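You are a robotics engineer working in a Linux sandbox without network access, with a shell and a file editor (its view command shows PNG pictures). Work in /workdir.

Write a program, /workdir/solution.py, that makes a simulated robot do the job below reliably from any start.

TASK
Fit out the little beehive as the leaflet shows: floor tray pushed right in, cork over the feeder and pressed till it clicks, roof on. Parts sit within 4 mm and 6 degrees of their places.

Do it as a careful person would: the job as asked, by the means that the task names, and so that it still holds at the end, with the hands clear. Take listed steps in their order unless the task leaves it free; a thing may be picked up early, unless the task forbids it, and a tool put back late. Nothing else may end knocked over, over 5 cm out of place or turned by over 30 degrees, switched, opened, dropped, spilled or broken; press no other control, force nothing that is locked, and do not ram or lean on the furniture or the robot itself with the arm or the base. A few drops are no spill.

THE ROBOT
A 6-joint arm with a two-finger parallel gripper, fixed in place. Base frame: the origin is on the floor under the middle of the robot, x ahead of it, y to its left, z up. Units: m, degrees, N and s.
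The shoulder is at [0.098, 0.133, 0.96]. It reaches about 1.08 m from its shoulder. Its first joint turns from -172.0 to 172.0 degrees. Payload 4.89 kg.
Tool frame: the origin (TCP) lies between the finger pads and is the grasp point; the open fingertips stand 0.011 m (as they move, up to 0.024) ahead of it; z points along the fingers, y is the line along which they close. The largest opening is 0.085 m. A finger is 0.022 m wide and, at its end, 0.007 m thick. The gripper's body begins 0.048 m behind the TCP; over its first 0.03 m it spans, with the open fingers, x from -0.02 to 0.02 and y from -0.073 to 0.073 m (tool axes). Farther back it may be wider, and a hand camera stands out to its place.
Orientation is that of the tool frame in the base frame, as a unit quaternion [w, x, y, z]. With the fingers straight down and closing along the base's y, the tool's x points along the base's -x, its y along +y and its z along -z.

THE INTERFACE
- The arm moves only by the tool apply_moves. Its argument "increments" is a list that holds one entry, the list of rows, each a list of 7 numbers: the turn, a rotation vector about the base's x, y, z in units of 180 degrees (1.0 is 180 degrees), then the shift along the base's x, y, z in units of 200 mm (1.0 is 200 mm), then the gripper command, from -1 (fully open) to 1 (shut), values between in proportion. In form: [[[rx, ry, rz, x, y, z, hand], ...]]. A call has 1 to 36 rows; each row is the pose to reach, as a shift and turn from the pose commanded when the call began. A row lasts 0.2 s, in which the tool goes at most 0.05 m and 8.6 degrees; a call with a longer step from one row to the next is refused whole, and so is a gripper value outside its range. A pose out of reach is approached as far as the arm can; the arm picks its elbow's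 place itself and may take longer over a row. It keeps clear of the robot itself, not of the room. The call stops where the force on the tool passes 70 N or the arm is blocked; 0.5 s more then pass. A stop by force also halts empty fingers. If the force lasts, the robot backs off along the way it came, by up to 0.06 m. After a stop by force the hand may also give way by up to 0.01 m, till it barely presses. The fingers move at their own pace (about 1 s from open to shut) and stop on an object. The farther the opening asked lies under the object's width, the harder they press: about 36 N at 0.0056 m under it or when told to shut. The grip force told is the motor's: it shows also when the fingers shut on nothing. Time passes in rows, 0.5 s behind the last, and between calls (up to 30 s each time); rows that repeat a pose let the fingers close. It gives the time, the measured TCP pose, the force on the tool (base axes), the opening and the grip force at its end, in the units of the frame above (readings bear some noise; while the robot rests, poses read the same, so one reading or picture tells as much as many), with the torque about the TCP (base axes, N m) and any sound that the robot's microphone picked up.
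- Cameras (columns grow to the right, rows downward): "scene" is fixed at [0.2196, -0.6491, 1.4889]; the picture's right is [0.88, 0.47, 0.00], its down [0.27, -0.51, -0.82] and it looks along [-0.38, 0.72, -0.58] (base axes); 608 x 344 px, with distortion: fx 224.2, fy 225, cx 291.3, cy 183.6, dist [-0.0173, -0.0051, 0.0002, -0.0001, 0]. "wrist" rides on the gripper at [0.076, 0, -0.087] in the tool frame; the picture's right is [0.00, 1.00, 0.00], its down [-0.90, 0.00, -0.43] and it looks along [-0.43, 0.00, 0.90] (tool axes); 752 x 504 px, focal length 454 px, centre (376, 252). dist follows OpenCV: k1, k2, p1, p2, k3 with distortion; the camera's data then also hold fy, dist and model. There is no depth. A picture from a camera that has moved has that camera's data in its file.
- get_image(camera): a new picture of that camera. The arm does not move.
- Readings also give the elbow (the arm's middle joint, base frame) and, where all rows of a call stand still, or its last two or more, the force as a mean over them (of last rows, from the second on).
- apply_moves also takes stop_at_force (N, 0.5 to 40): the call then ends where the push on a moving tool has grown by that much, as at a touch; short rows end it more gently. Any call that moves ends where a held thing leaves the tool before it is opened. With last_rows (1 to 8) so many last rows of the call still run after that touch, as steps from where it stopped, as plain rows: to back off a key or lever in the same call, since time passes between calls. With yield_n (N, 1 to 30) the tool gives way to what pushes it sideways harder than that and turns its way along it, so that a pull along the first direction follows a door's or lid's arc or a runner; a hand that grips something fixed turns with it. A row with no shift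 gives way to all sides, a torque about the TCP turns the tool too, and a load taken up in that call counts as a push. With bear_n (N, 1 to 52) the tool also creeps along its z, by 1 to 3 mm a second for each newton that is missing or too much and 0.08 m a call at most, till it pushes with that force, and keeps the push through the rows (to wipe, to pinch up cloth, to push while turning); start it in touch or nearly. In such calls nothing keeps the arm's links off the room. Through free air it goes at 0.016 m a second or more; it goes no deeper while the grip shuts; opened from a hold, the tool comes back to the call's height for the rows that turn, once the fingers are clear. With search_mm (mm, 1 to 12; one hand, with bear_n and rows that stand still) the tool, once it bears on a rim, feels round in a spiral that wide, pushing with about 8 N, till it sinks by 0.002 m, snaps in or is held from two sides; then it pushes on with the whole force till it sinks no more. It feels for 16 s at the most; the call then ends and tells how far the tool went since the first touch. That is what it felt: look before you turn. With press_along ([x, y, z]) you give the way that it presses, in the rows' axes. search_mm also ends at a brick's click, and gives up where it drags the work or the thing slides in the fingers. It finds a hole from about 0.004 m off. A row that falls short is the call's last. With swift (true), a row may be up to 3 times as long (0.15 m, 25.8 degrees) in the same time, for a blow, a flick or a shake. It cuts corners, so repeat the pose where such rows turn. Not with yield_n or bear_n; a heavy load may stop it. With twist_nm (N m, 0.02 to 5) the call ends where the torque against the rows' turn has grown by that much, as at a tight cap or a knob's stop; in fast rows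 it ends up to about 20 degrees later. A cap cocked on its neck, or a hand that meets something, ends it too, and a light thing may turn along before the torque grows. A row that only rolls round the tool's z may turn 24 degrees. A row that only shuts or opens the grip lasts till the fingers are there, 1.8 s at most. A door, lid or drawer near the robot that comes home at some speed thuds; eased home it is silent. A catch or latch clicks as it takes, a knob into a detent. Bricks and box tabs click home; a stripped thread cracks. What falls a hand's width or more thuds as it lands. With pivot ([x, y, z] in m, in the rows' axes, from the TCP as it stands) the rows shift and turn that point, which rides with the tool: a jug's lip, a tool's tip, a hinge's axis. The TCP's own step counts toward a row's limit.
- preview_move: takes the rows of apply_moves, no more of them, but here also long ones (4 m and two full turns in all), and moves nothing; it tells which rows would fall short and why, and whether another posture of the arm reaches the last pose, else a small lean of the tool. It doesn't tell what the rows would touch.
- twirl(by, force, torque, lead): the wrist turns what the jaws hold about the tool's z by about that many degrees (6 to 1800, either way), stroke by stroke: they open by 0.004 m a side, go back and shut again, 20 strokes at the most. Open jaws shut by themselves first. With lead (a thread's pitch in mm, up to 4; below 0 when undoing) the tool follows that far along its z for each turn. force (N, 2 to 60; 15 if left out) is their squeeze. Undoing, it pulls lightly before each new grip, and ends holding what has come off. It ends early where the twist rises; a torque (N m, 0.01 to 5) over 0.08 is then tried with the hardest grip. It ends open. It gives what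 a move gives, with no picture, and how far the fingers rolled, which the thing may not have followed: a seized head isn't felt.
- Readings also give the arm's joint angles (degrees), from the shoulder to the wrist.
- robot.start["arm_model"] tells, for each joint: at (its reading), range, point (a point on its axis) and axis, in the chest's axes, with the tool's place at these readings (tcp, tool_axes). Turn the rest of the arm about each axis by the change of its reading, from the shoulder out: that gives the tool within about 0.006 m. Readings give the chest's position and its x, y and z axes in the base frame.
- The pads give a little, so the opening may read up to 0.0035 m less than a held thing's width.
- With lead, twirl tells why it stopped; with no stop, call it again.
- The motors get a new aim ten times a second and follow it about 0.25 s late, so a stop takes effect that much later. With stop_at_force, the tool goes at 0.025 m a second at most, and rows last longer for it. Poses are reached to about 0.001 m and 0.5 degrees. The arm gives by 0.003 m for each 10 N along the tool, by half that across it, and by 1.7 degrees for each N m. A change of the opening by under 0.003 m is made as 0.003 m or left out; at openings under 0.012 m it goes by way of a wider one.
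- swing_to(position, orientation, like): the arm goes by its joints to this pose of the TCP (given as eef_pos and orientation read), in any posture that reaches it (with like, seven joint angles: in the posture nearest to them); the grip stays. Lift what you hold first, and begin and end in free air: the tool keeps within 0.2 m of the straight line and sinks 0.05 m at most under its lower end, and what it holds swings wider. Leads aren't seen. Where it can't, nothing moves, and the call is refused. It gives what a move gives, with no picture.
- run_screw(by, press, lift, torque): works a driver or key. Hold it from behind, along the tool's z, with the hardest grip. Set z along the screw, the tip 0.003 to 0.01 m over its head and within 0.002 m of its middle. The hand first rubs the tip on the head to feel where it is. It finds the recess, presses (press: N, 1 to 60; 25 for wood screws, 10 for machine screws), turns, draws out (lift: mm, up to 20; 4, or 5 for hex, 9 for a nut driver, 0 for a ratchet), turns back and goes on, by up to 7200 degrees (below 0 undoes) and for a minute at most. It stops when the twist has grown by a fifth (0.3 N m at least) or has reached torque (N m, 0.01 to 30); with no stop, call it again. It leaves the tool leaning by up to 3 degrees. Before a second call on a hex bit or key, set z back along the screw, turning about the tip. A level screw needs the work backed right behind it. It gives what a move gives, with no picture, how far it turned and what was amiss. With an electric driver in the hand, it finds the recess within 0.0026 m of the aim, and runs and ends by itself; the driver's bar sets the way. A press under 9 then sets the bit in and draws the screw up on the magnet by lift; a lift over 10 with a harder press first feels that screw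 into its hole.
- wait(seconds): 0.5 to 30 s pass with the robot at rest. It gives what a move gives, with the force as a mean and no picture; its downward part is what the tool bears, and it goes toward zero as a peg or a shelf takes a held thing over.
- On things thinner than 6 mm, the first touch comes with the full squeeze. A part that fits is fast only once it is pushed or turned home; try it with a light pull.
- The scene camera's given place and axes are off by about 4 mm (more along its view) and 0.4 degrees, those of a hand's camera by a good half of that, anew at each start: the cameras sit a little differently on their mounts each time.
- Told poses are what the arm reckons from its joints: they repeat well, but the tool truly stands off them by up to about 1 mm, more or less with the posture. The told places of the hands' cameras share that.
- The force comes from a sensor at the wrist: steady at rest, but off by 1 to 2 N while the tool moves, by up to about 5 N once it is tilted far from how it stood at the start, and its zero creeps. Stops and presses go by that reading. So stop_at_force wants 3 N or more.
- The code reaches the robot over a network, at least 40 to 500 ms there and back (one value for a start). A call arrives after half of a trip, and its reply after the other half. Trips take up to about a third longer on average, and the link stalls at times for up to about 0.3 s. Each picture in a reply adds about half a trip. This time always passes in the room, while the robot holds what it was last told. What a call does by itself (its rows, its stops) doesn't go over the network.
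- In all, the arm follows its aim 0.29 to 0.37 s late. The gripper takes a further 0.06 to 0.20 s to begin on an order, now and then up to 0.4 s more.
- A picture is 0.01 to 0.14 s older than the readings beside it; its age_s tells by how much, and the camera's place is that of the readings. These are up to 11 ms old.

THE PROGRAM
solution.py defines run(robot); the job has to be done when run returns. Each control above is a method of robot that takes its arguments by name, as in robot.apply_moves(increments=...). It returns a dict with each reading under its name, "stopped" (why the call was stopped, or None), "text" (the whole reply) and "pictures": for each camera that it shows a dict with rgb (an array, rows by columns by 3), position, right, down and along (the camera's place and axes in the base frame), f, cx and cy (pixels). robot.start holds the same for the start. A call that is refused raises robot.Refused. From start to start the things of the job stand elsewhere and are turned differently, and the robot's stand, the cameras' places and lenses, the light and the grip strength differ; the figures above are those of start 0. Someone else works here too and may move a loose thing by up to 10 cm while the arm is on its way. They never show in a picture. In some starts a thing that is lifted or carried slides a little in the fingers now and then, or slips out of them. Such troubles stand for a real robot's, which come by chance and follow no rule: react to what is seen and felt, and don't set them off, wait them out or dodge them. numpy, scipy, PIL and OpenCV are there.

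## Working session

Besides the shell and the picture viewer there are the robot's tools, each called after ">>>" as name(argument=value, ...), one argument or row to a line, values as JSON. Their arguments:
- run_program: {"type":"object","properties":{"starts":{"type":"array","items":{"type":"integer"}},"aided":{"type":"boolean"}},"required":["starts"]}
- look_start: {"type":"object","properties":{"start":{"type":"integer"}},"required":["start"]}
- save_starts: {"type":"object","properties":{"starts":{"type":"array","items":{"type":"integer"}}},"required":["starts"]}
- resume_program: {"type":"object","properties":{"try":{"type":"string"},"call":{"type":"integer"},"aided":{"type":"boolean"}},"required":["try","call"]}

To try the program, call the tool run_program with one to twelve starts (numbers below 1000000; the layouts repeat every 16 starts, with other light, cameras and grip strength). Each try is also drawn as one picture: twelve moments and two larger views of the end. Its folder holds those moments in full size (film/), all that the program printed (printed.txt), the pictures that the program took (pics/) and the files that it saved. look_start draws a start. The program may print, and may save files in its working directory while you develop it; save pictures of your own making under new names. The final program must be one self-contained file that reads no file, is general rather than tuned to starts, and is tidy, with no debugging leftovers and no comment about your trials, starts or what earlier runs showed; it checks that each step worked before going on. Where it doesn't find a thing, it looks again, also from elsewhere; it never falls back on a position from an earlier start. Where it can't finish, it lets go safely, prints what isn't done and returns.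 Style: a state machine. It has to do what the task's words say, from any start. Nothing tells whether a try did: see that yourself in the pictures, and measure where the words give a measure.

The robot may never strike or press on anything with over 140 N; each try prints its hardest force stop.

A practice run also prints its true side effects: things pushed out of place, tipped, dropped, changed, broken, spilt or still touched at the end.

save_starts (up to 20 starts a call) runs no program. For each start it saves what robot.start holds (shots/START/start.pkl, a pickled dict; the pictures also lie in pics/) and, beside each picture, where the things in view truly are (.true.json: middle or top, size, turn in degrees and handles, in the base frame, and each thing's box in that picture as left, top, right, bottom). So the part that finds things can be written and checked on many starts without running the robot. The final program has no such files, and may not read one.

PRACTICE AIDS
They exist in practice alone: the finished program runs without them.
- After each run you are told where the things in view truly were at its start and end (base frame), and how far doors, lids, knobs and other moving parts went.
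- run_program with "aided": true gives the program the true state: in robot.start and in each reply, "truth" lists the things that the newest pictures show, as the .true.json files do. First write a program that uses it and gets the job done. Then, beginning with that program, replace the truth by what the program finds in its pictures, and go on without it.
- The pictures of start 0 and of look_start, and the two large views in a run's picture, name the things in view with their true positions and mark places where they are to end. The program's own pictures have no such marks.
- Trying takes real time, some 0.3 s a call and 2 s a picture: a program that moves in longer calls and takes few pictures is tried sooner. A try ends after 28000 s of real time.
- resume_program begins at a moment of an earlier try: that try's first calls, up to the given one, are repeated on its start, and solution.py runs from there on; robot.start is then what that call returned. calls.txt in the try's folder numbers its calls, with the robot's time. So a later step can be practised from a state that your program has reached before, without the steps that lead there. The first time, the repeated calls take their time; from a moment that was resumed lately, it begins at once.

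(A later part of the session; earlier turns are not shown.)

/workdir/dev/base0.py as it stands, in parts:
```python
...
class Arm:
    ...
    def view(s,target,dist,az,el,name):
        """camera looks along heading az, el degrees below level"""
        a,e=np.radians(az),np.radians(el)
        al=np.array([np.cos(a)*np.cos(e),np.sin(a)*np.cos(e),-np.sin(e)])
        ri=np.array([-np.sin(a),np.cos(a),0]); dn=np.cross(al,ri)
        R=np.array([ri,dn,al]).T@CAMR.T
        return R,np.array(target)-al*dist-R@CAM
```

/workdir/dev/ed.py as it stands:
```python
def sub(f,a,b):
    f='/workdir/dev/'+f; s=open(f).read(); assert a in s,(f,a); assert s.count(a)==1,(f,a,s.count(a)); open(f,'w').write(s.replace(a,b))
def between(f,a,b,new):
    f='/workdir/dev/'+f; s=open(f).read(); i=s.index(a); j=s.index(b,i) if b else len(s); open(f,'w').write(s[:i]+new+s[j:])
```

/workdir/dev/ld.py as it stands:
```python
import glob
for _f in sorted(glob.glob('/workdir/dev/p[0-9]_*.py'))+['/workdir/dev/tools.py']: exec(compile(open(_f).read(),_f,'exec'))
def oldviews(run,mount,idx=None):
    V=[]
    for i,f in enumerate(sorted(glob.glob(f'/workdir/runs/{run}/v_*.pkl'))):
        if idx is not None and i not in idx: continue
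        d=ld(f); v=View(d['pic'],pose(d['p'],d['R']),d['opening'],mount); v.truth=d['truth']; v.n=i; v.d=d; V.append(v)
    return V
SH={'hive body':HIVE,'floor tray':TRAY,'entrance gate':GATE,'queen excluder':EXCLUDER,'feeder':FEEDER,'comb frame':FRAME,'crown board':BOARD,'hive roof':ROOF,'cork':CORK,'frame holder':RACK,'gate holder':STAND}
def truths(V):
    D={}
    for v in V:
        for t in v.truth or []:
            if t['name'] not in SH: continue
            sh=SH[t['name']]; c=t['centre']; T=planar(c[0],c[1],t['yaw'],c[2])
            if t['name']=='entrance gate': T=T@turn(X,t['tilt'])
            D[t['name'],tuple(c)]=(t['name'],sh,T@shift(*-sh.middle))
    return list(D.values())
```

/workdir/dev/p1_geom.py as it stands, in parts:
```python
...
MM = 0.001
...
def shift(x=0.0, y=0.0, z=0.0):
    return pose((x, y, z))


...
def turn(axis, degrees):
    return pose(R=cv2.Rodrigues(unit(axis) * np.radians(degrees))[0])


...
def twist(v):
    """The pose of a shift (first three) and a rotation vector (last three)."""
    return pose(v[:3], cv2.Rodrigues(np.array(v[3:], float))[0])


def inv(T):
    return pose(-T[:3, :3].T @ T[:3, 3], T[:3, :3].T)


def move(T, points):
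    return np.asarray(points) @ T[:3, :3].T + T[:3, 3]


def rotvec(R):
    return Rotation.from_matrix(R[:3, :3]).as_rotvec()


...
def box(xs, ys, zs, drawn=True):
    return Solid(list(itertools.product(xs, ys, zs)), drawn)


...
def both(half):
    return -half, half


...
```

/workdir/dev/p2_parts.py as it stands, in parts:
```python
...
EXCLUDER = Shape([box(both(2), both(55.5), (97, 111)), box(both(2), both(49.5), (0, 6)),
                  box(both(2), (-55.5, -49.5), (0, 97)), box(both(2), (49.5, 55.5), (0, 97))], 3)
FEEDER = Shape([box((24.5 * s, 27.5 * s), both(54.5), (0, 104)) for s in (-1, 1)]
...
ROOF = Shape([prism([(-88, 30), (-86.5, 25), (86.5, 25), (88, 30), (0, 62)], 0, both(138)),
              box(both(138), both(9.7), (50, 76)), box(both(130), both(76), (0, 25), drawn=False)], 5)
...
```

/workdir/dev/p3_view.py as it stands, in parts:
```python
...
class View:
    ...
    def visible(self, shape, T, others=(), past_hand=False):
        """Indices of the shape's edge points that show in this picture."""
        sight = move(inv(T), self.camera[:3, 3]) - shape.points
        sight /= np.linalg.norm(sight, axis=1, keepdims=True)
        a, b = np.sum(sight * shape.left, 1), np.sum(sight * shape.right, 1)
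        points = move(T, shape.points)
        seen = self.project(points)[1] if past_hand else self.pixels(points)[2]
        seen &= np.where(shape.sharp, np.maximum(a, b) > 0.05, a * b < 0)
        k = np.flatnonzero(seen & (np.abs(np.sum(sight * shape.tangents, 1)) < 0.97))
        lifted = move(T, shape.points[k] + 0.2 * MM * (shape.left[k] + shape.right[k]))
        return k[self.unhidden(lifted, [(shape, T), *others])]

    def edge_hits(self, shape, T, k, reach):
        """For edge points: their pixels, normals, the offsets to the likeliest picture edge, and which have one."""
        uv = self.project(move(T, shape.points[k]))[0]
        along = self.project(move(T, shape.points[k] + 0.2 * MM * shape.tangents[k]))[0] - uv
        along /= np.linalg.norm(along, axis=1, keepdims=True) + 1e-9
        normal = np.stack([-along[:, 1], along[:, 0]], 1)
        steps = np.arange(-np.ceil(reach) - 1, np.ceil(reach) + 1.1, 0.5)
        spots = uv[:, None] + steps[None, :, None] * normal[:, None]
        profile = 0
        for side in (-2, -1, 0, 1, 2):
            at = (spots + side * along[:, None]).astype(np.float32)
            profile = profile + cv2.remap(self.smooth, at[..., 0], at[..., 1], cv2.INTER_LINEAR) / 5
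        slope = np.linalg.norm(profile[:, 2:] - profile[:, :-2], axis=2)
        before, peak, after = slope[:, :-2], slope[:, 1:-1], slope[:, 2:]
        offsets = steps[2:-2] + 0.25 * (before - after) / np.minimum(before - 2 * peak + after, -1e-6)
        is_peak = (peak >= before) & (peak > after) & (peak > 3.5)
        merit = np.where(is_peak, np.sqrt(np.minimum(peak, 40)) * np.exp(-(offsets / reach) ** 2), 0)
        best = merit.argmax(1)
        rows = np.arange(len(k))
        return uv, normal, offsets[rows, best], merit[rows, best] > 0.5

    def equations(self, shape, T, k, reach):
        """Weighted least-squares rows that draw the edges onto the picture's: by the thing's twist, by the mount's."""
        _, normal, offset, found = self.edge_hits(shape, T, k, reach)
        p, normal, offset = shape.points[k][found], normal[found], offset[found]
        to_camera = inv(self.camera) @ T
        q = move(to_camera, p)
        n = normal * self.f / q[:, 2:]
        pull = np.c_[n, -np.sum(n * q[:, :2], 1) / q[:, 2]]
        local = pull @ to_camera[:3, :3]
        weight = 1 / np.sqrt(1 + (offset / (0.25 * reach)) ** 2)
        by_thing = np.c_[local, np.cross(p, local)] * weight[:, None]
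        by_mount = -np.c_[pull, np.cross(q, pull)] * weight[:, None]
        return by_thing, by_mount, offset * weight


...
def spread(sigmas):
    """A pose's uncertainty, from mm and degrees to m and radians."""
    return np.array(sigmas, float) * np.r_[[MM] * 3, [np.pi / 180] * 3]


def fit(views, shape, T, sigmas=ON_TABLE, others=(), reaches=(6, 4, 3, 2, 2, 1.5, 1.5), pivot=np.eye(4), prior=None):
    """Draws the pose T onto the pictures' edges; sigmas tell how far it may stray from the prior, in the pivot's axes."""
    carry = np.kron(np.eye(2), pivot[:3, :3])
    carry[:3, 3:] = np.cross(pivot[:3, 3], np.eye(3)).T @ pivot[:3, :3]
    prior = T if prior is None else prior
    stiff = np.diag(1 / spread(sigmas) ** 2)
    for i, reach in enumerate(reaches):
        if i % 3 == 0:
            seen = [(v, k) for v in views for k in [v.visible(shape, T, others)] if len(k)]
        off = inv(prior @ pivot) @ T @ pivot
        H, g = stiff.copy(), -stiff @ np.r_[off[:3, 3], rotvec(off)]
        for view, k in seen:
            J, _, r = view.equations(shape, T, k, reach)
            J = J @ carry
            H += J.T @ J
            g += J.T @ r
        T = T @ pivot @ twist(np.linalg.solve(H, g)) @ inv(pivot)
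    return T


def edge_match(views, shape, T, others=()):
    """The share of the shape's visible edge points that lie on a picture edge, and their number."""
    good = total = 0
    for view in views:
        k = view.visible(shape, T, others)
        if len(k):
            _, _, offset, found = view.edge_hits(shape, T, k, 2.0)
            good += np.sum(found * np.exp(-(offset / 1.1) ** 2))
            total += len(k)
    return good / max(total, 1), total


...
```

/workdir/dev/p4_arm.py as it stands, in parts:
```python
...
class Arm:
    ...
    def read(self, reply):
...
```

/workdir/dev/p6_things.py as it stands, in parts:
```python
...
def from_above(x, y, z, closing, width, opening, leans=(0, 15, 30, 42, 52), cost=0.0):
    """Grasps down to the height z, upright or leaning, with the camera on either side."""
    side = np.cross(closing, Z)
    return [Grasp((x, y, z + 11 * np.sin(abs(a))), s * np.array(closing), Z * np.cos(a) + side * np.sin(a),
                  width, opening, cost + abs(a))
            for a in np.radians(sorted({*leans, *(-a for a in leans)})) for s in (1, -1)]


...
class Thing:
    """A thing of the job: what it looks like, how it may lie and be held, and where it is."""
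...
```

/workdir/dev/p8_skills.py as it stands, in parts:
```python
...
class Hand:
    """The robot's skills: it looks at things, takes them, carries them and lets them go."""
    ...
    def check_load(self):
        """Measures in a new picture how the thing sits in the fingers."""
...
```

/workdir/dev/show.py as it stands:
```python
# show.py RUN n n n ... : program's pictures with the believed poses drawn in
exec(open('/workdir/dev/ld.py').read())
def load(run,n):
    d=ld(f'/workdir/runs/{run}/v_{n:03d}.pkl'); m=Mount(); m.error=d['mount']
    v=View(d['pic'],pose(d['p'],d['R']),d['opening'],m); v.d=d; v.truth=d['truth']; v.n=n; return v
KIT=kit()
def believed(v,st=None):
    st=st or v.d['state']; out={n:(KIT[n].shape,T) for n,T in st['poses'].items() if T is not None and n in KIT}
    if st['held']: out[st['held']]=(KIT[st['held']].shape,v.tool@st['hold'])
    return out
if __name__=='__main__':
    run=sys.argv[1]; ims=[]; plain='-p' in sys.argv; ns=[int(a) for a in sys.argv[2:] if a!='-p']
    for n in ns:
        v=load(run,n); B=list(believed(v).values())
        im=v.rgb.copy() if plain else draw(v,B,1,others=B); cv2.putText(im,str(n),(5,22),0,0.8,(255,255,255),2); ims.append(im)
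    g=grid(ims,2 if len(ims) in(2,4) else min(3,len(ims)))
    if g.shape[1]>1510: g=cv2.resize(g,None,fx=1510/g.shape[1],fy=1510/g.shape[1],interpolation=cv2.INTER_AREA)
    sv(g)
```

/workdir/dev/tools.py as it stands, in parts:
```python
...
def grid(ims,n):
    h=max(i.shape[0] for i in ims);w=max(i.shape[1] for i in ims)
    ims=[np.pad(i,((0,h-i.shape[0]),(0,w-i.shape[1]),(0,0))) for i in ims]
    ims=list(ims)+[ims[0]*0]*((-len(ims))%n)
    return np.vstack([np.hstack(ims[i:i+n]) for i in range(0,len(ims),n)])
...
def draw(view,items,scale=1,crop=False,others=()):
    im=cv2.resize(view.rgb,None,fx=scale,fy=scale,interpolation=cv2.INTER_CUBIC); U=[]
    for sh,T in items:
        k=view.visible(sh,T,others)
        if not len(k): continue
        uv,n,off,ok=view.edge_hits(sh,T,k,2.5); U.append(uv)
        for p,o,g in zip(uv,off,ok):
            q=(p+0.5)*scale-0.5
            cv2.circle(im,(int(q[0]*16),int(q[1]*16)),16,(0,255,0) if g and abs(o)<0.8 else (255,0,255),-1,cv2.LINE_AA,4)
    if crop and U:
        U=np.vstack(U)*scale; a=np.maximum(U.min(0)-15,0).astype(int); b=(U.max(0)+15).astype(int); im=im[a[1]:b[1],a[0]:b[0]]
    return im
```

View /workdir/tmp/o.png

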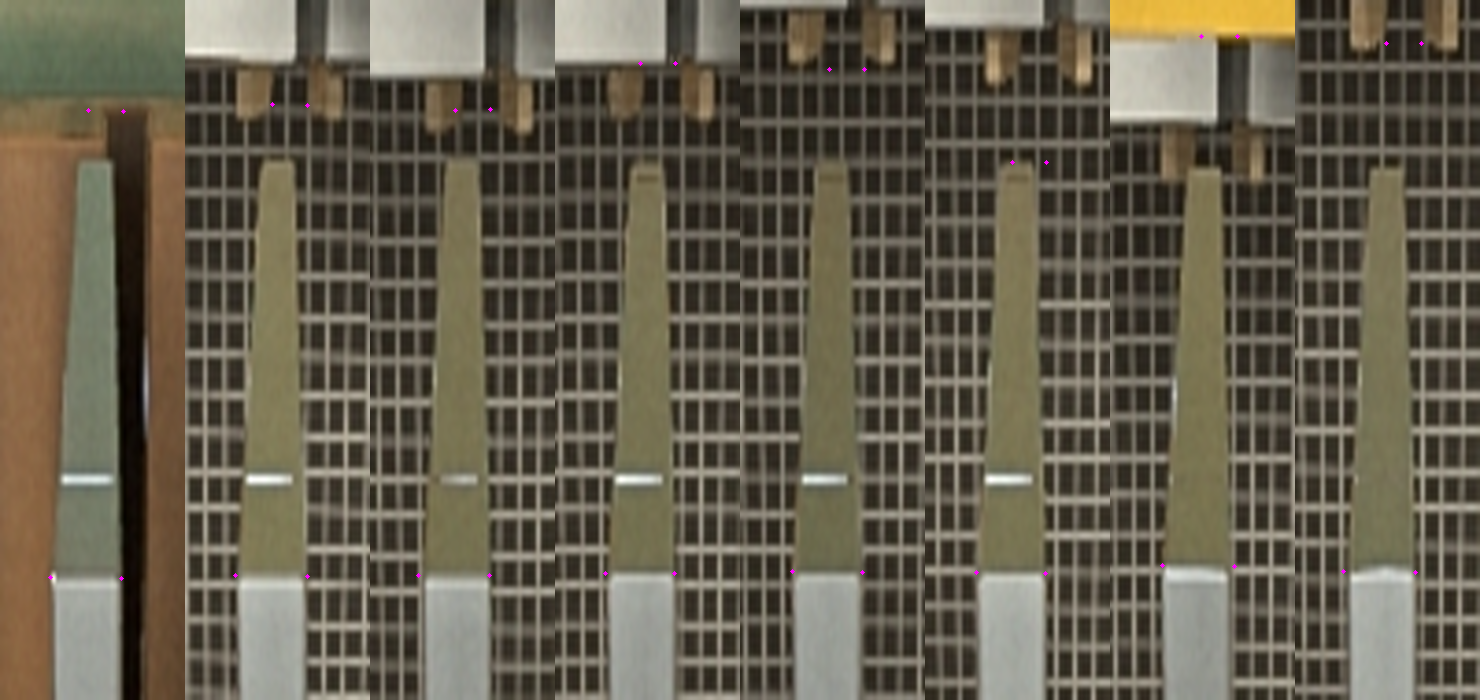

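```bash
cd /workdir; export OMP_NUM_THREADS=1
python3 dev/show.py 018_start1 77 95 97 99 -p; for r in 013 014 015 016 017 018; do echo $r $(grep -c hold runs/${r}_start1/log.txt) $(ls runs/${r}_start1/v_*.pkl | wc -l); done; grep -n "hold" runs/017_start1/log.txt | cut -c1-110
```

```text
013 5 28
014 7 35
015 13 51
016 9 41
017 33 198
018 88 150
12:#35 v14 t95 hold floor tray 0.7624 94 [-0.2 -0.3 1.2|0.0 -0.7 0.1]
26:#58 v19 t155 hold gate 0.9388 138 [-0.8 -0.6 -0.5|0.5 -0.0 -0.2]
34:#75 v23 t206 hold gate 0.916 118 [-1.1 -0.3 0.8|-0.1 0.8 -0.1]
47:#91 v27 t237 hold excluder 0.9143 67 [0.2 0.4 -0.2|1.1 0.6 -0.1]
48:#93 v28 t243 hold excluder 0.9483 67 [0.0 0.1 0.2|0.1 -0.3 -0.0]
61:#117 v32 t292 hold feeder 0.7434 167 [-0.4 -0.8 -0.1|0.1 -0.5 -0.2]
62:#119 v33 t300 hold feeder 0.7639 167 [0.2 0.2 0.1|0.1 -0.0 0.1]
75:#138 v37 t341 hold frame 1 0.9215 75 [0.1 -1.0 0.2|-0.1 0.2 -0.0]
76:#140 v38 t346 hold frame 1 0.9098 76 [-0.2 0.1 0.1|0.0 -0.0 -0.1]
89:#159 v42 t385 hold frame 2 0.9274 75 [0.1 -0.7 0.2|-0.2 -0.0 -0.0]
90:#161 v43 t390 hold frame 2 0.9175 75 [0.3 0.1 0.3|-0.1 0.0 0.0]
103:#176 v47 t422 hold frame 3 0.9123 75 [-0.3 -0.0 0.6|-0.1 0.1 0.1]
104:#178 v48 t428 hold frame 3 0.8978 75 [0.0 -0.2 -0.2|0.1 0.0 -0.0]
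108:#183 v49 t443 hold frame 3 0.9025 75 [0.1 0.1 0.1|-0.0 -0.1 -0.1]
121:#198 v53 t476 hold frame 4 0.9014 75 [0.1 -0.8 0.4|-0.0 0.1 0.0]
122:#200 v54 t482 hold frame 4 0.8861 75 [0.1 0.1 -0.5|0.0 0.2 -0.1]
126:#212 v55 t510 hold frame 4 0.8832 74 [0.0 0.1 0.2|-0.1 -0.0 -0.1]
130:#218 v56 t528 hold frame 4 0.8669 75 [-0.3 0.3 0.3|0.1 0.0 -0.0]
134:#223 v57 t545 hold frame 4 0.8656 75 [0.2 0.2 -0.2|-0.0 0.0 0.1]
138:#229 v58 t563 hold frame 4 0.8817 74 [-0.2 -0.5 0.1|-0.2 -0.1 -0.1]
142:#237 v59 t585 hold frame 4 0.8735 75 [0.1 -0.3 0.1|-0.1 0.0 0.1]
148:#247 v60 t609 hold frame 4 0.8611 74 [0.3 0.8 -0.0|-0.0 0.1 0.0]
152:#254 v61 t630 hold frame 4 0.8776 74 [-0.3 -0.5 -0.0|-0.1 -0.1 -0.0]
156:#259 v62 t646 hold frame 4 0.8593 75 [-0.2 0.1 -0.2|-0.1 0.0 -0.0]
160:#265 v63 t664 hold frame 4 0.8794 75 [0.4 0.1 0.3|-0.0 -0.1 -0.0]
164:#271 v64 t682 hold frame 4 0.6566 77 [-0.4 0.1 2.1|0.1 -1.8 0.5]
168:#288 v65 t718 hold frame 4 0.1429 142 [-3.5 1.1 -3.6|-2.6 4.2 1.3]
169:#288 v65 t718 hold frame 4 0.1565 141 [4.2 -0.4 -12.1|-1.7 8.3 0.7]
182:#315 v69 t772 hold crown board 0.8802 181 [0.4 -0.2 0.3|0.1 -0.1 -0.0]
183:#317 v70 t778 hold crown board 0.8991 180 [-0.1 -0.3 -0.2|-0.0 -0.0 -0.1]
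196:#333 v74 t809 hold cork 0.8469 36 [-0.4 0.4 0.8|0.3 -0.8 -0.2]
198:#337 v76 t821 hold cork 0.8709 34 [0.1 0.3 -0.7|-0.1 0.2 -0.0]
217:#367 v83 t883 hold roof 0.8865 137 [-0.8 1.2 0.5|0.4 -0.0 -0.2]
```

View /workdir/tmp/o.png

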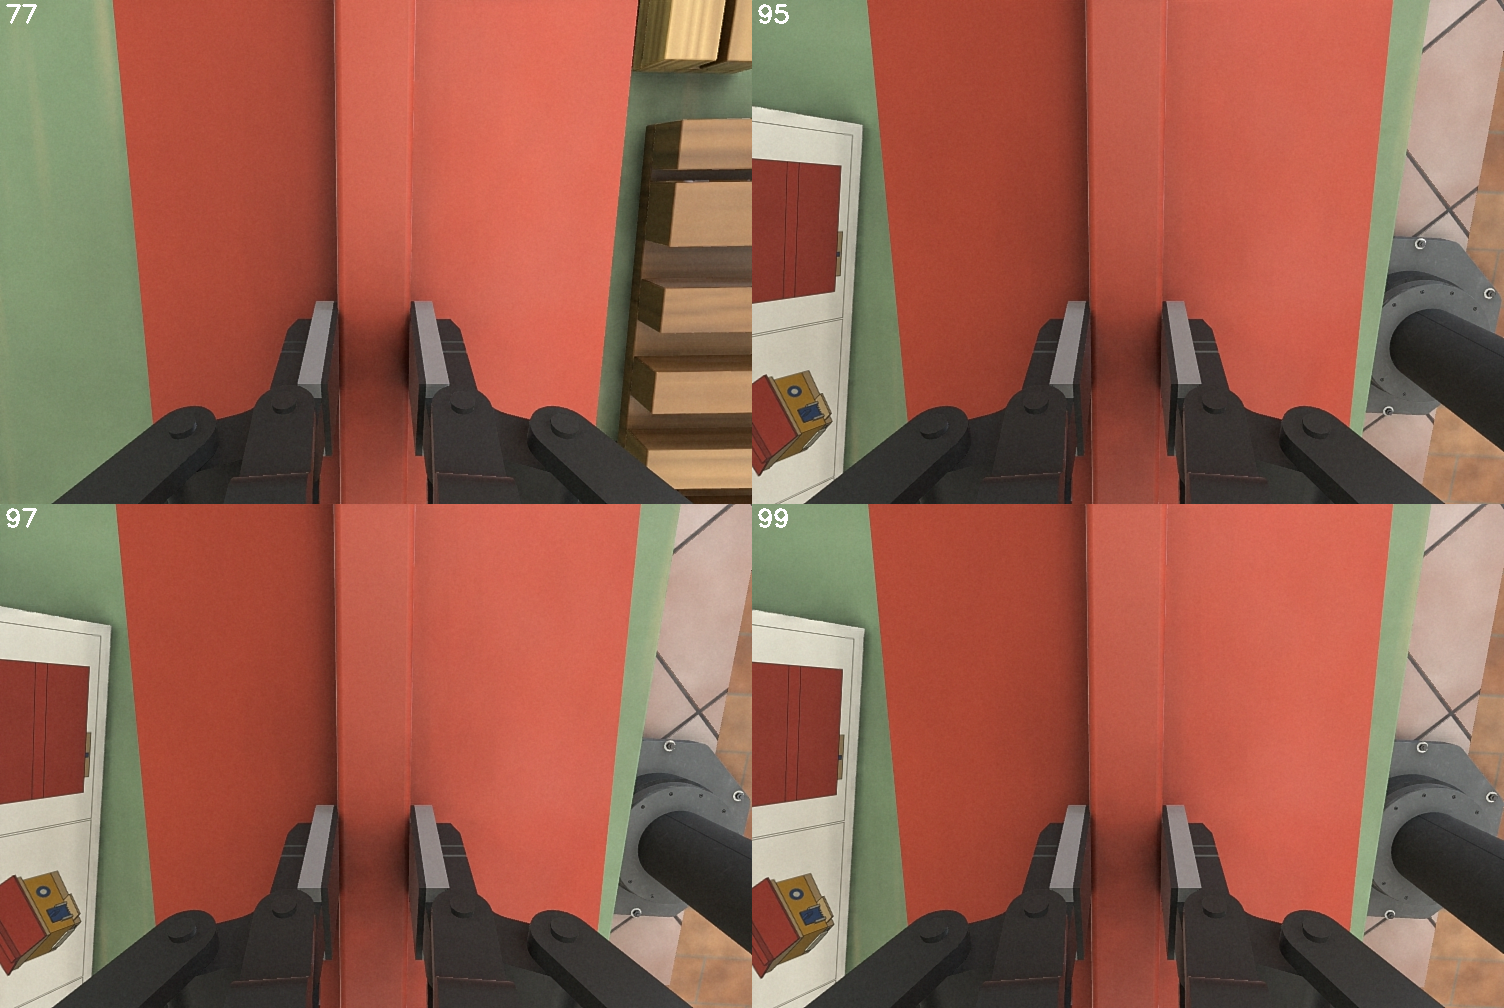

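```bash
cd /workdir; export OMP_NUM_THREADS=1; cat > tmp/h1.py <<'E'
import sys,time
sys.argv=['x']
exec(open('/workdir/dev/show.py').read().split("if __name__")[0])
def note(*a): pass
for n in (77,91,95,97,99):
    H=load('018_start1',n).d['state']['hold']; print(n,np.abs(H[:3,:3]@H[:3,:3].T-np.eye(3)).max())
E
python3 tmp/h1.py
python3 - <<'E'
exec(open('/workdir/dev/ed.py').read())
sub('p3_view.py','''        T = T @ pivot @ twist(np.linalg.solve(H, g)) @ inv(pivot)
    return T
''','''        T = T @ pivot @ twist(np.linalg.solve(H, g)) @ inv(pivot)
    return twist(np.r_[T[:3, 3], rotvec(T)])
''')
E
cat > tmp/h1.py <<'E'
import sys,time
A=sys.argv[1:]; sys.argv=['x']
exec(open('/workdir/dev/show.py').read().split("if __name__")[0])
def note(*a): pass
# (run, first picture after the grip, later pictures with the same hold)
CASES={'excluder':[('018_start1',27,(27,28,29,30,31,32)),('017_start1',27,(27,28))],
 'frame 1':[('017_start1',37,(37,38))],'frame 4':[('017_start1',53,(53,54))],'feeder':[('017_start1',32,(32,33))],'gate':[('017_start1',23,(23,))],
 'floor tray':[('017_start1',14,(14,))],'crown board':[('017_start1',69,(69,70))],'cork':[('017_start1',74,(74,76))],'roof':[('018_start1',77,(77,79))]}
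KEY={'excluder':[(0,-55,0),(0,55,0)],'frame 1':[(0,-61,92),(0,61,92)],'frame 4':[(0,-61,92),(0,61,92)],'feeder':[(0,-55,0),(0,55,0)],'gate':[(-30,0,0),(30,0,0)],'floor tray':[(105,0,0)],'crown board':[(-115,0,0),(115,0,0)],'cork':[(0,0,0)],'roof':[(-120,0,0),(120,0,0)]}
def check(view,shape,hold):
    h=Hand.__new__(Hand); h.held=Thing('x',shape,None); h.hold=hold; h.look=lambda: view
    h.check_load(); return h.hold
rng=np.random.default_rng(1)
for name,cases in CASES.items():
    if A and name not in A: continue
    sh=KIT[name].shape; E0=[];E1=[]; t0=time.time(); c=0
    for run,first,ns in cases:
        H0=load(run,first).d['state']['hold']; K=np.array(KEY[name])*MM
        v=load(run,ns[-1]); piv=inv(H0)@shift(z=0.015)
        ref=inv(v.tool)@fit([v],sh,v.tool@H0,(1,0.6,1,1,1,1),(),(3,2,2,1.5,1.5),piv)
        for n in ns:
            v=load(run,n)
            def err(H): return np.linalg.norm((move(inv(ref)@H,K)-K)*(1,1,0.3),axis=1).max()/MM
            E0.append(err(check(v,sh,H0))); c+=1
            for i in range(24//len(ns)//len(cases)):
                d=rng.normal(size=6)*spread((3,0.1,3,0.2,3,0.2)); P=shift(z=0.015)
                E1.append(err(check(v,sh,P@twist(d)@inv(P)@ref))); c+=1
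    print('%-12s'%name,'still',np.round(E0,1),'| slid: median %.1f, >1.5: %d of %d, max %.1f'%(np.median(E1),np.sum(np.array(E1)>1.5),len(E1),max(E1)),'%.2fs'%((time.time()-t0)/c))
E
python3 tmp/h1.py
```

```text
77 4.519825210063911e-16
91 2.449136473625657e-07
95 7.076041997611249e-05
97 0.0012055647456383767
99 0.020825553440781297
excluder     still [ 3.9  0.3  6.3  1.4 11.3  4.3  1.9  0. ] | slid: median 3.2, >1.5: 19 of 24, max 12.9 0.06s
frame 1      still [1.4 1.4] | slid: median 1.5, >1.5: 10 of 24, max 3.0 0.08s
frame 4      still [0.8 0.8] | slid: median 0.8, >1.5: 1 of 24, max 1.7 0.08s
feeder       still [0.7 0.2] | slid: median 0.7, >1.5: 0 of 24, max 1.1 0.16s
gate         still [0.3] | slid: median 0.5, >1.5: 0 of 24, max 1.3 0.10s
floor tray   still [0.4] | slid: median 0.6, >1.5: 2 of 24, max 1.6 0.09s
crown board  still [0.4 0.1] | slid: median 0.3, >1.5: 0 of 24, max 0.8 0.14s
cork         still [0.8 0.2] | slid: median 0.5, >1.5: 0 of 24, max 1.1 0.05s
roof         still [0.3 0.2] | slid: median 2.6, >1.5: 15 of 24, max 5.3 0.09s
```

```bash
cd /workdir; export OMP_NUM_THREADS=1; python3 - <<'E'
exec(open('/workdir/dev/ed.py').read())
sub('p2_parts.py','''box(both(2), (-55.5, -49.5), (0, 97)), box(both(2), (49.5, 55.5), (0, 97))], 3)''',
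'''box(both(2), (-55.5, -49.5), (0, 97)), box(both(2), (49.5, 55.5), (0, 97))], 3,
                 [(np.linspace((-0.8, y, z), (0.8, y, z), 6), np.sign(y) * Y) for y in both(55.5) for z in (0, 111)])''')
E
python3 tmp/h1.py excluder
cat > tmp/h2.py <<'E'
import sys
sys.argv=['x']
exec(open('/workdir/dev/show.py').read().split("if __name__")[0])
H0=load('018_start1',27).d['state']['hold']; sh=EXCLUDER; P=shift(z=0.015)
v=load('018_start1',32); ref=inv(v.tool)@fit([v],sh,v.tool@H0,(1,0.6,1,1,1,1),(),(3,2,2,1.5,1.5),inv(H0)@P)
for n in (27,28,30,31):
    v=load('018_start1',n)
    out=[]
    for a in np.arange(-5,5.1,0.5):
        C=shift(0.0555,0,0.008)
        T=v.tool@C@turn(Y,a)@inv(C)@ref
        out.append(edge_match([v],sh,T)[0])
    print(n,np.round(out,2))
E
python3 tmp/h2.py
```

```text
excluder     still [ 0.3  0.4  6.3  1.5 15.2  0.   2.2  4.8] | slid: median 3.4, >1.5: 18 of 24, max 19.3 0.06s
27 [0.43 0.44 0.43 0.42 0.42 0.42 0.42 0.41 0.41 0.41 0.5  0.45 0.42 0.38 0.52 0.43 0.45 0.48 0.52 0.48 0.48]
28 [0.4  0.38 0.36 0.36 0.36 0.37 0.38 0.38 0.34 0.33 0.43 0.44 0.38 0.48 0.44 0.38 0.47 0.44 0.45 0.4  0.41]
30 [0.58 0.6  0.61 0.6  0.61 0.62 0.64 0.65 0.64 0.78 0.79 0.72 0.67 0.79 0.76 0.66 0.7  0.64 0.61 0.61 0.6 ]
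31 [0.33 0.33 0.33 0.34 0.34 0.3  0.33 0.32 0.31 0.43 0.36 0.36 0.44 0.42 0.3  0.41 0.36 0.37 0.39 0.36 0.35]
```

```bash
cd /workdir; export OMP_NUM_THREADS=1; cp dev/p3_view.py tmp/p3_old.py; python3 - <<'E'
exec(open('/workdir/dev/ed.py').read())
between('p3_view.py','        steps = np.arange(-np.ceil(reach) - 1','    def equations','''        steps = np.arange(-np.ceil(reach) - 6, np.ceil(reach) + 6.1, 0.5)
        spots = uv[:, None] + steps[None, :, None] * normal[:, None]
        profile = 0
        for side in (-2, -1, 0, 1, 2):
            at = (spots + side * along[:, None]).astype(np.float32)
            profile = profile + cv2.remap(self.smooth, at[..., 0], at[..., 1], cv2.INTER_LINEAR) / 5
        slope = np.linalg.norm(profile[:, 2:] - profile[:, :-2], axis=2)
        before, peak, after = slope[:, 10:-12], slope[:, 11:-11], slope[:, 12:-10]
        offsets = steps[12:-12] + 0.25 * (before - after) / np.minimum(before - 2 * peak + after, -1e-6)
        busy = cv2.blur(slope, (7, 1))
        plain = 1 / (1 + (np.minimum(busy[:, 3:-19], busy[:, 19:-3]) / 7) ** 2)
        is_peak = (peak >= before) & (peak > after) & (peak > 3.5)
        merit = np.where(is_peak, np.sqrt(np.minimum(peak, 40)) * plain * np.exp(-(offsets / reach) ** 2), 0)
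        best = np.arange(len(k)), merit.argmax(1)
        return uv, normal, offsets[best], merit[best] > 0.5

''')
E
python3 tmp/h1.py excluder; python3 tmp/h2.py
```

```text
excluder     still [0.3 0.4 6.1 0.2 3.  0.  2.2 0.7] | slid: median 2.7, >1.5: 17 of 24, max 12.3 0.07s
27 [0.43 0.44 0.43 0.42 0.42 0.42 0.42 0.41 0.41 0.41 0.5  0.46 0.42 0.38 0.52 0.43 0.45 0.48 0.52 0.48 0.48]
28 [0.4  0.38 0.35 0.35 0.36 0.36 0.38 0.38 0.34 0.33 0.42 0.35 0.36 0.46 0.44 0.36 0.47 0.44 0.45 0.41 0.4 ]
30 [0.58 0.59 0.61 0.6  0.62 0.62 0.64 0.65 0.64 0.78 0.78 0.68 0.67 0.79 0.73 0.65 0.68 0.62 0.59 0.58 0.57]
31 [0.32 0.32 0.31 0.32 0.32 0.28 0.31 0.3  0.29 0.42 0.34 0.34 0.42 0.4  0.29 0.4  0.36 0.36 0.39 0.35 0.34]
```

```bash
cd /workdir; export OMP_NUM_THREADS=1; cat > tmp/h2.py <<'E'
import sys
sys.argv=['x']
exec(open('/workdir/dev/show.py').read().split("if __name__")[0])
H0=load('018_start1',27).d['state']['hold']; sh=EXCLUDER; P=shift(z=0.015)
ims=[]
for n in (27,28,29,30,31,32):
    v=load('018_start1',n)
    ref=inv(v.tool)@fit([v],sh,v.tool@H0,(1,0.6,1,1,1,1),(),(3,2,2,1.5,1.5),inv(H0)@P)
    print((move(inv(H0)@ref,[(0,.0555,0),(0,-.0555,0),(0,.0555,.111)])*1000).round(1).tolist())
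    out=[]
    for a in np.arange(-5,5.1,0.5):
        C=shift(0.0555,0,0.008)
        T=v.tool@C@turn(Y,a)@inv(C)@ref
        out.append(edge_match([v],sh,T)[0])
    print(n,np.round(out,2))
    ims.append(draw(v,[(sh,v.tool@ref)],3)[200:1000,1000:1250])
sv(grid(ims,6))
E
python3 tmp/h2.py
```

```text
[[-0.0, 55.9, -0.3], [-0.1, -55.1, -0.3], [-0.1, 56.0, 110.7]]
27 [0.76 0.76 0.77 0.79 0.79 0.8  0.8  0.81 0.8  0.81 0.94 0.88 0.8  0.81 0.9  0.8  0.81 0.77 0.85 0.74 0.73]
[[-0.0, 55.7, -0.2], [-0.1, -55.3, -0.2], [-0.1, 55.8, 110.8]]
28 [0.71 0.75 0.77 0.74 0.77 0.78 0.78 0.81 0.78 0.8  0.96 0.92 0.8  0.88 0.84 0.76 0.85 0.71 0.71 0.71 0.75]
[[-0.1, 55.2, -0.2], [-0.2, -55.8, 0.3], [-0.3, 55.6, 110.8]]
29 [0.71 0.73 0.74 0.75 0.76 0.78 0.78 0.79 0.78 0.8  0.93 0.79 0.87 0.83 0.78 0.84 0.75 0.73 0.73 0.71 0.79]
[[-0.2, 55.9, 0.1], [-0.2, -55.1, 0.0], [-0.6, 55.8, 111.1]]
30 [0.7  0.72 0.74 0.74 0.75 0.76 0.78 0.77 0.76 0.89 0.91 0.88 0.76 0.87 0.84 0.75 0.81 0.72 0.7  0.69 0.67]
[[-0.1, 55.5, -0.2], [0.0, -55.5, 0.0], [-0.1, 55.8, 110.8]]
31 [0.73 0.74 0.74 0.75 0.76 0.75 0.78 0.79 0.83 0.91 0.93 0.79 0.87 0.78 0.84 0.85 0.73 0.78 0.71 0.81 0.71]
[[-0.2, 56.1, 0.1], [-0.2, -54.9, -0.2], [-0.5, 55.8, 111.1]]
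32 [0.75 0.75 0.78 0.78 0.78 0.79 0.8  0.81 0.79 0.9  0.96 0.93 0.85 0.88 0.9  0.87 0.76 0.82 0.84 0.74 0.73]
```

View /workdir/tmp/o.png

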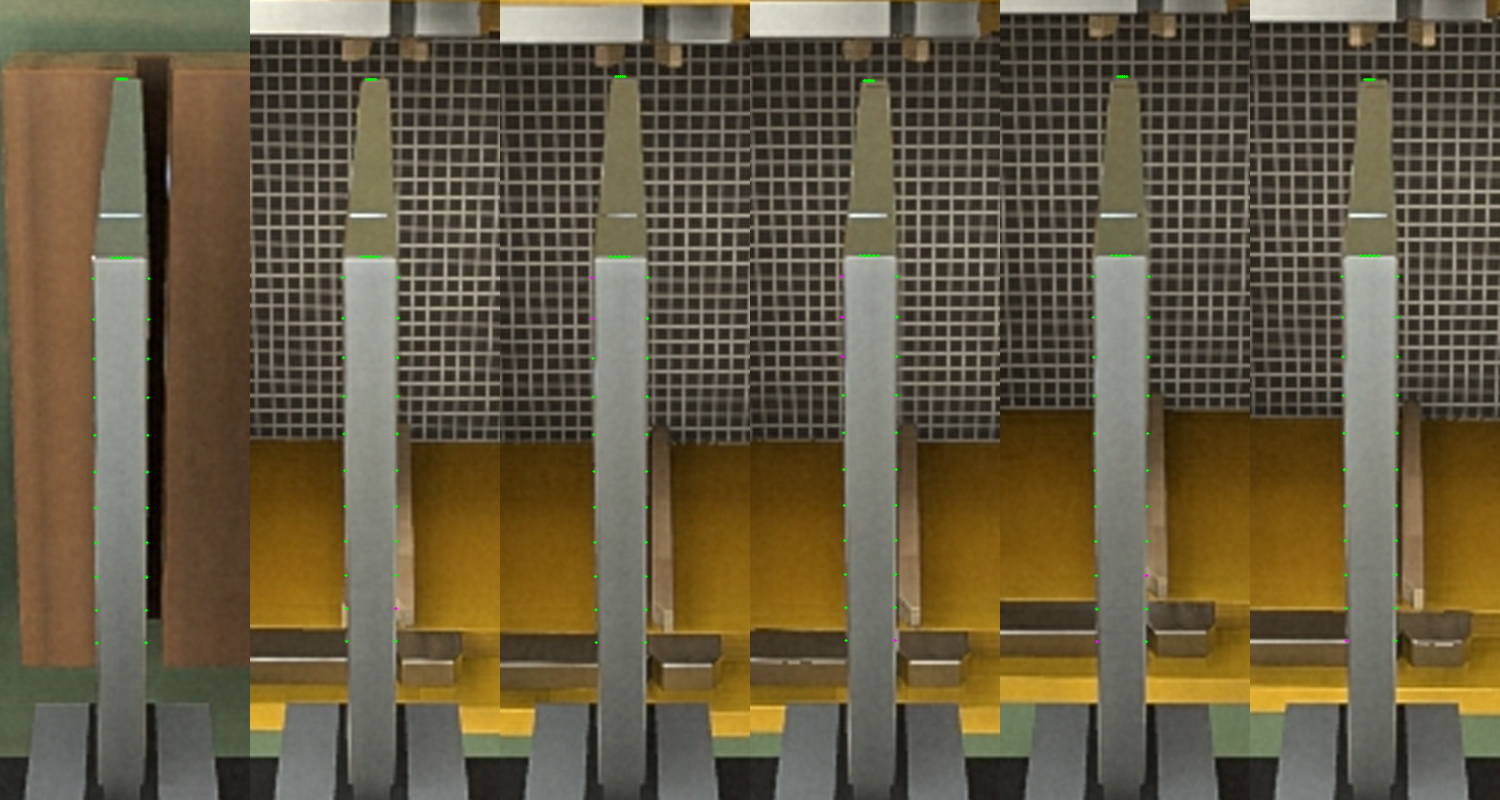

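```bash
cd /workdir; export OMP_NUM_THREADS=1; python3 - <<'E'
exec(open('/workdir/dev/ed.py').read())
sub('p3_view.py','shape.tangents, 1)) < 0.97))','shape.tangents, 1)) < 0.999))')
sub('p3_view.py','''        return uv, normal, offsets[best], merit[best] > 0.5
''','''        return uv, normal, offsets[best], (merit[best] > 0.5) * plain[best]
''')
sub('p3_view.py','''        _, normal, offset, found = self.edge_hits(shape, T, k, reach)
        p, normal, offset = shape.points[k][found], normal[found], offset[found]
''','''        _, normal, offset, trust = self.edge_hits(shape, T, k, reach)
        p = shape.points[k]
''')
sub('p3_view.py','''        weight = 1 / np.sqrt(1 + (offset / (0.25 * reach)) ** 2)
''','''        weight = np.sqrt(trust / (1 + (offset / (0.25 * reach)) ** 2))
''')
sub('p3_view.py','''            _, _, offset, found = view.edge_hits(shape, T, k, 2.0)
            good += np.sum(found * np.exp(-(offset / 1.1) ** 2))
''','''            _, _, offset, trust = view.edge_hits(shape, T, k, 2.0)
            good += np.sum(trust * np.exp(-(offset / 1.1) ** 2))
''')
sub('p3_view.py','''the offsets to the likeliest picture edge, and which have one."""''','''the offsets to the likeliest picture edge, and the trust in it.

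        An edge is trusted as far as one of its sides is plain.
        """''')
sub('tools.py','(0,255,0) if g and','(0,255,0) if g>0.5 and')
E
python3 tmp/h2.py; python3 tmp/h1.py excluder
```

```text
[[-0.9, 55.9, -0.3], [-1.1, -55.1, -0.3], [-0.1, 56.0, 110.6]]
27 [0.55 0.56 0.59 0.63 0.66 0.72 0.77 0.81 0.85 0.88 0.94 0.87 0.79 0.74 0.71 0.62 0.59 0.57 0.56 0.5  0.48]
[[-0.6, 55.7, -0.2], [-0.6, -55.3, -0.1], [-0.1, 55.8, 110.8]]
28 [0.58 0.62 0.65 0.67 0.7  0.74 0.75 0.78 0.79 0.81 0.87 0.8  0.72 0.68 0.62 0.58 0.61 0.54 0.54 0.52 0.52]
[[-0.8, 55.2, -0.2], [-0.9, -55.8, 0.2], [-0.3, 55.6, 110.8]]
29 [0.6  0.6  0.59 0.61 0.65 0.69 0.72 0.76 0.79 0.83 0.87 0.77 0.75 0.71 0.67 0.68 0.63 0.6  0.58 0.57 0.58]
[[-1.2, 55.8, 0.1], [-1.2, -55.2, 0.1], [-0.6, 55.8, 111.1]]
30 [0.59 0.61 0.6  0.61 0.64 0.67 0.72 0.76 0.8  0.86 0.88 0.82 0.75 0.72 0.67 0.62 0.65 0.61 0.6  0.59 0.59]
[[-0.4, 55.6, -0.2], [-0.3, -55.4, -0.1], [-0.1, 55.8, 110.8]]
31 [0.6  0.66 0.68 0.7  0.73 0.73 0.75 0.77 0.79 0.83 0.81 0.71 0.68 0.63 0.59 0.57 0.52 0.5  0.48 0.5  0.45]
[[-0.9, 56.0, 0.1], [-0.9, -55.0, -0.1], [-0.5, 55.8, 111.1]]
32 [0.54 0.54 0.56 0.59 0.62 0.65 0.68 0.71 0.71 0.76 0.77 0.73 0.71 0.71 0.7  0.66 0.63 0.61 0.64 0.58 0.55]
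excluder     still [0.2 0.5 0.8 0.4 0.7 0.2 0.6 0. ] | slid: median 0.5, >1.5: 1 of 24, max 1.8 0.12s
```

```bash
cd /workdir; export OMP_NUM_THREADS=1; python3 tmp/h1.py; cat tmp/p1.py; cat > tmp/h3.py <<'E'
import sys
sys.argv=['x']
exec(open('/workdir/dev/show.py').read().split("if __name__")[0])
v=load('018_start1',77)
for x in (0,15,-15):
  for g,a in zip(from_above(x,0,61,Y,20,42,(0,8,15,22,30))[::2],(-30,-22,-15,-8,0,8,15,22,30)):
    k=v.visible(ROOF,v.tool@inv(g.pose)); ends=np.abs(ROOF.tangents[k,0])<0.5
    print(x,a,(move(inv(g.pose),[(0.1,0,0.06)])[0,0]>0),len(k),ends.sum())
E
python3 tmp/h3.py
```

```text
excluder     still [0.2 0.5 0.8 0.4 0.7 0.2 0.6 0. ] | slid: median 0.5, >1.5: 1 of 24, max 1.8 0.11s
frame 1      still [0.8 0.9] | slid: median 0.9, >1.5: 3 of 24, max 3.4 0.09s
frame 4      still [1.1 0.9] | slid: median 0.9, >1.5: 1 of 24, max 2.4 0.09s
feeder       still [0.7 0.3] | slid: median 0.5, >1.5: 0 of 24, max 0.9 0.14s
gate         still [0.3] | slid: median 0.3, >1.5: 0 of 24, max 0.5 0.11s
floor tray   still [0.4] | slid: median 0.4, >1.5: 0 of 24, max 1.1 0.09s
crown board  still [0.5 0.7] | slid: median 0.6, >1.5: 0 of 24, max 0.8 0.15s
cork         still [0.8 0.2] | slid: median 0.5, >1.5: 0 of 24, max 1.0 0.05s
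roof         still [0.2 0.2] | slid: median 2.6, >1.5: 15 of 24, max 5.3 0.10s
exec(open('/workdir/dev/ld.py').read())
import time
def note(*a): pass
class FakeRobot:
    start=ld('/workdir/shots/0/start.pkl')
def offline(r):
    J=Job(FakeRobot()); V=oldviews(r,J.arm.mount,range(8 if int(r[:3])>8 else 6)); J.sweep=lambda s:V if s is SURVEY else []; J.view=V[-1]; J.survey(); return J
if __name__=='__main__':
  for r in sys.argv[1:]:
    J=offline(r); g=J.gate; t0=time.time()
    side=[x for x in side_grasps() if J.way_in(g.pose,x,J.scene.bodies(g)+[g.body]) is not None]
    ends=[x for x in end_grasps() if J.way_in(g.pose,x,J.scene.bodies(g)+[g.body]) is not None]
    ang=lambda x:int(round(np.degrees(np.arctan2(-x.pose[2,2],-x.pose[1,2]))))
    print(r,'side',sorted({ang(x) for x in side}),'ends',sorted({round(float(x.cost),2) for x in ends}),len(ends),end=' ')
    for n in ('roof','cork','crown board','floor tray','feeder','excluder','frame 1','hive'):
        t=J.things[n]; c=J.choose(t,t.pose,t.grasps,bool); print(n[:5],None if c is None else round(float(c[0].cost),2),end=' ')
    print('suits',J.suits(J.hive.pose,0.004),'%.0fs'%(time.time()-t0))
0 -30 False 161 10
0 -22 False 153 6
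0 -15 False 127 4
0 -8 False 111 0
0 0 False 99 0
0 8 False 96 0
0 15 False 99 0
0 22 False 101 0
0 30 False 106 0
15 -30 False 154 15
15 -22 False 147 6
15 -15 False 127 4
15 -8 False 111 0
15 0 False 99 0
15 8 False 96 0
15 15 False 100 0
15 22 False 101 0
15 30 False 106 0
-15 -30 False 171 8
-15 -22 False 155 4
-15 -15 False 127 4
-15 -8 False 111 0
-15 0 False 99 0
-15 8 False 96 0
-15 15 False 97 0
-15 22 False 101 0
-15 30 False 109 4
```

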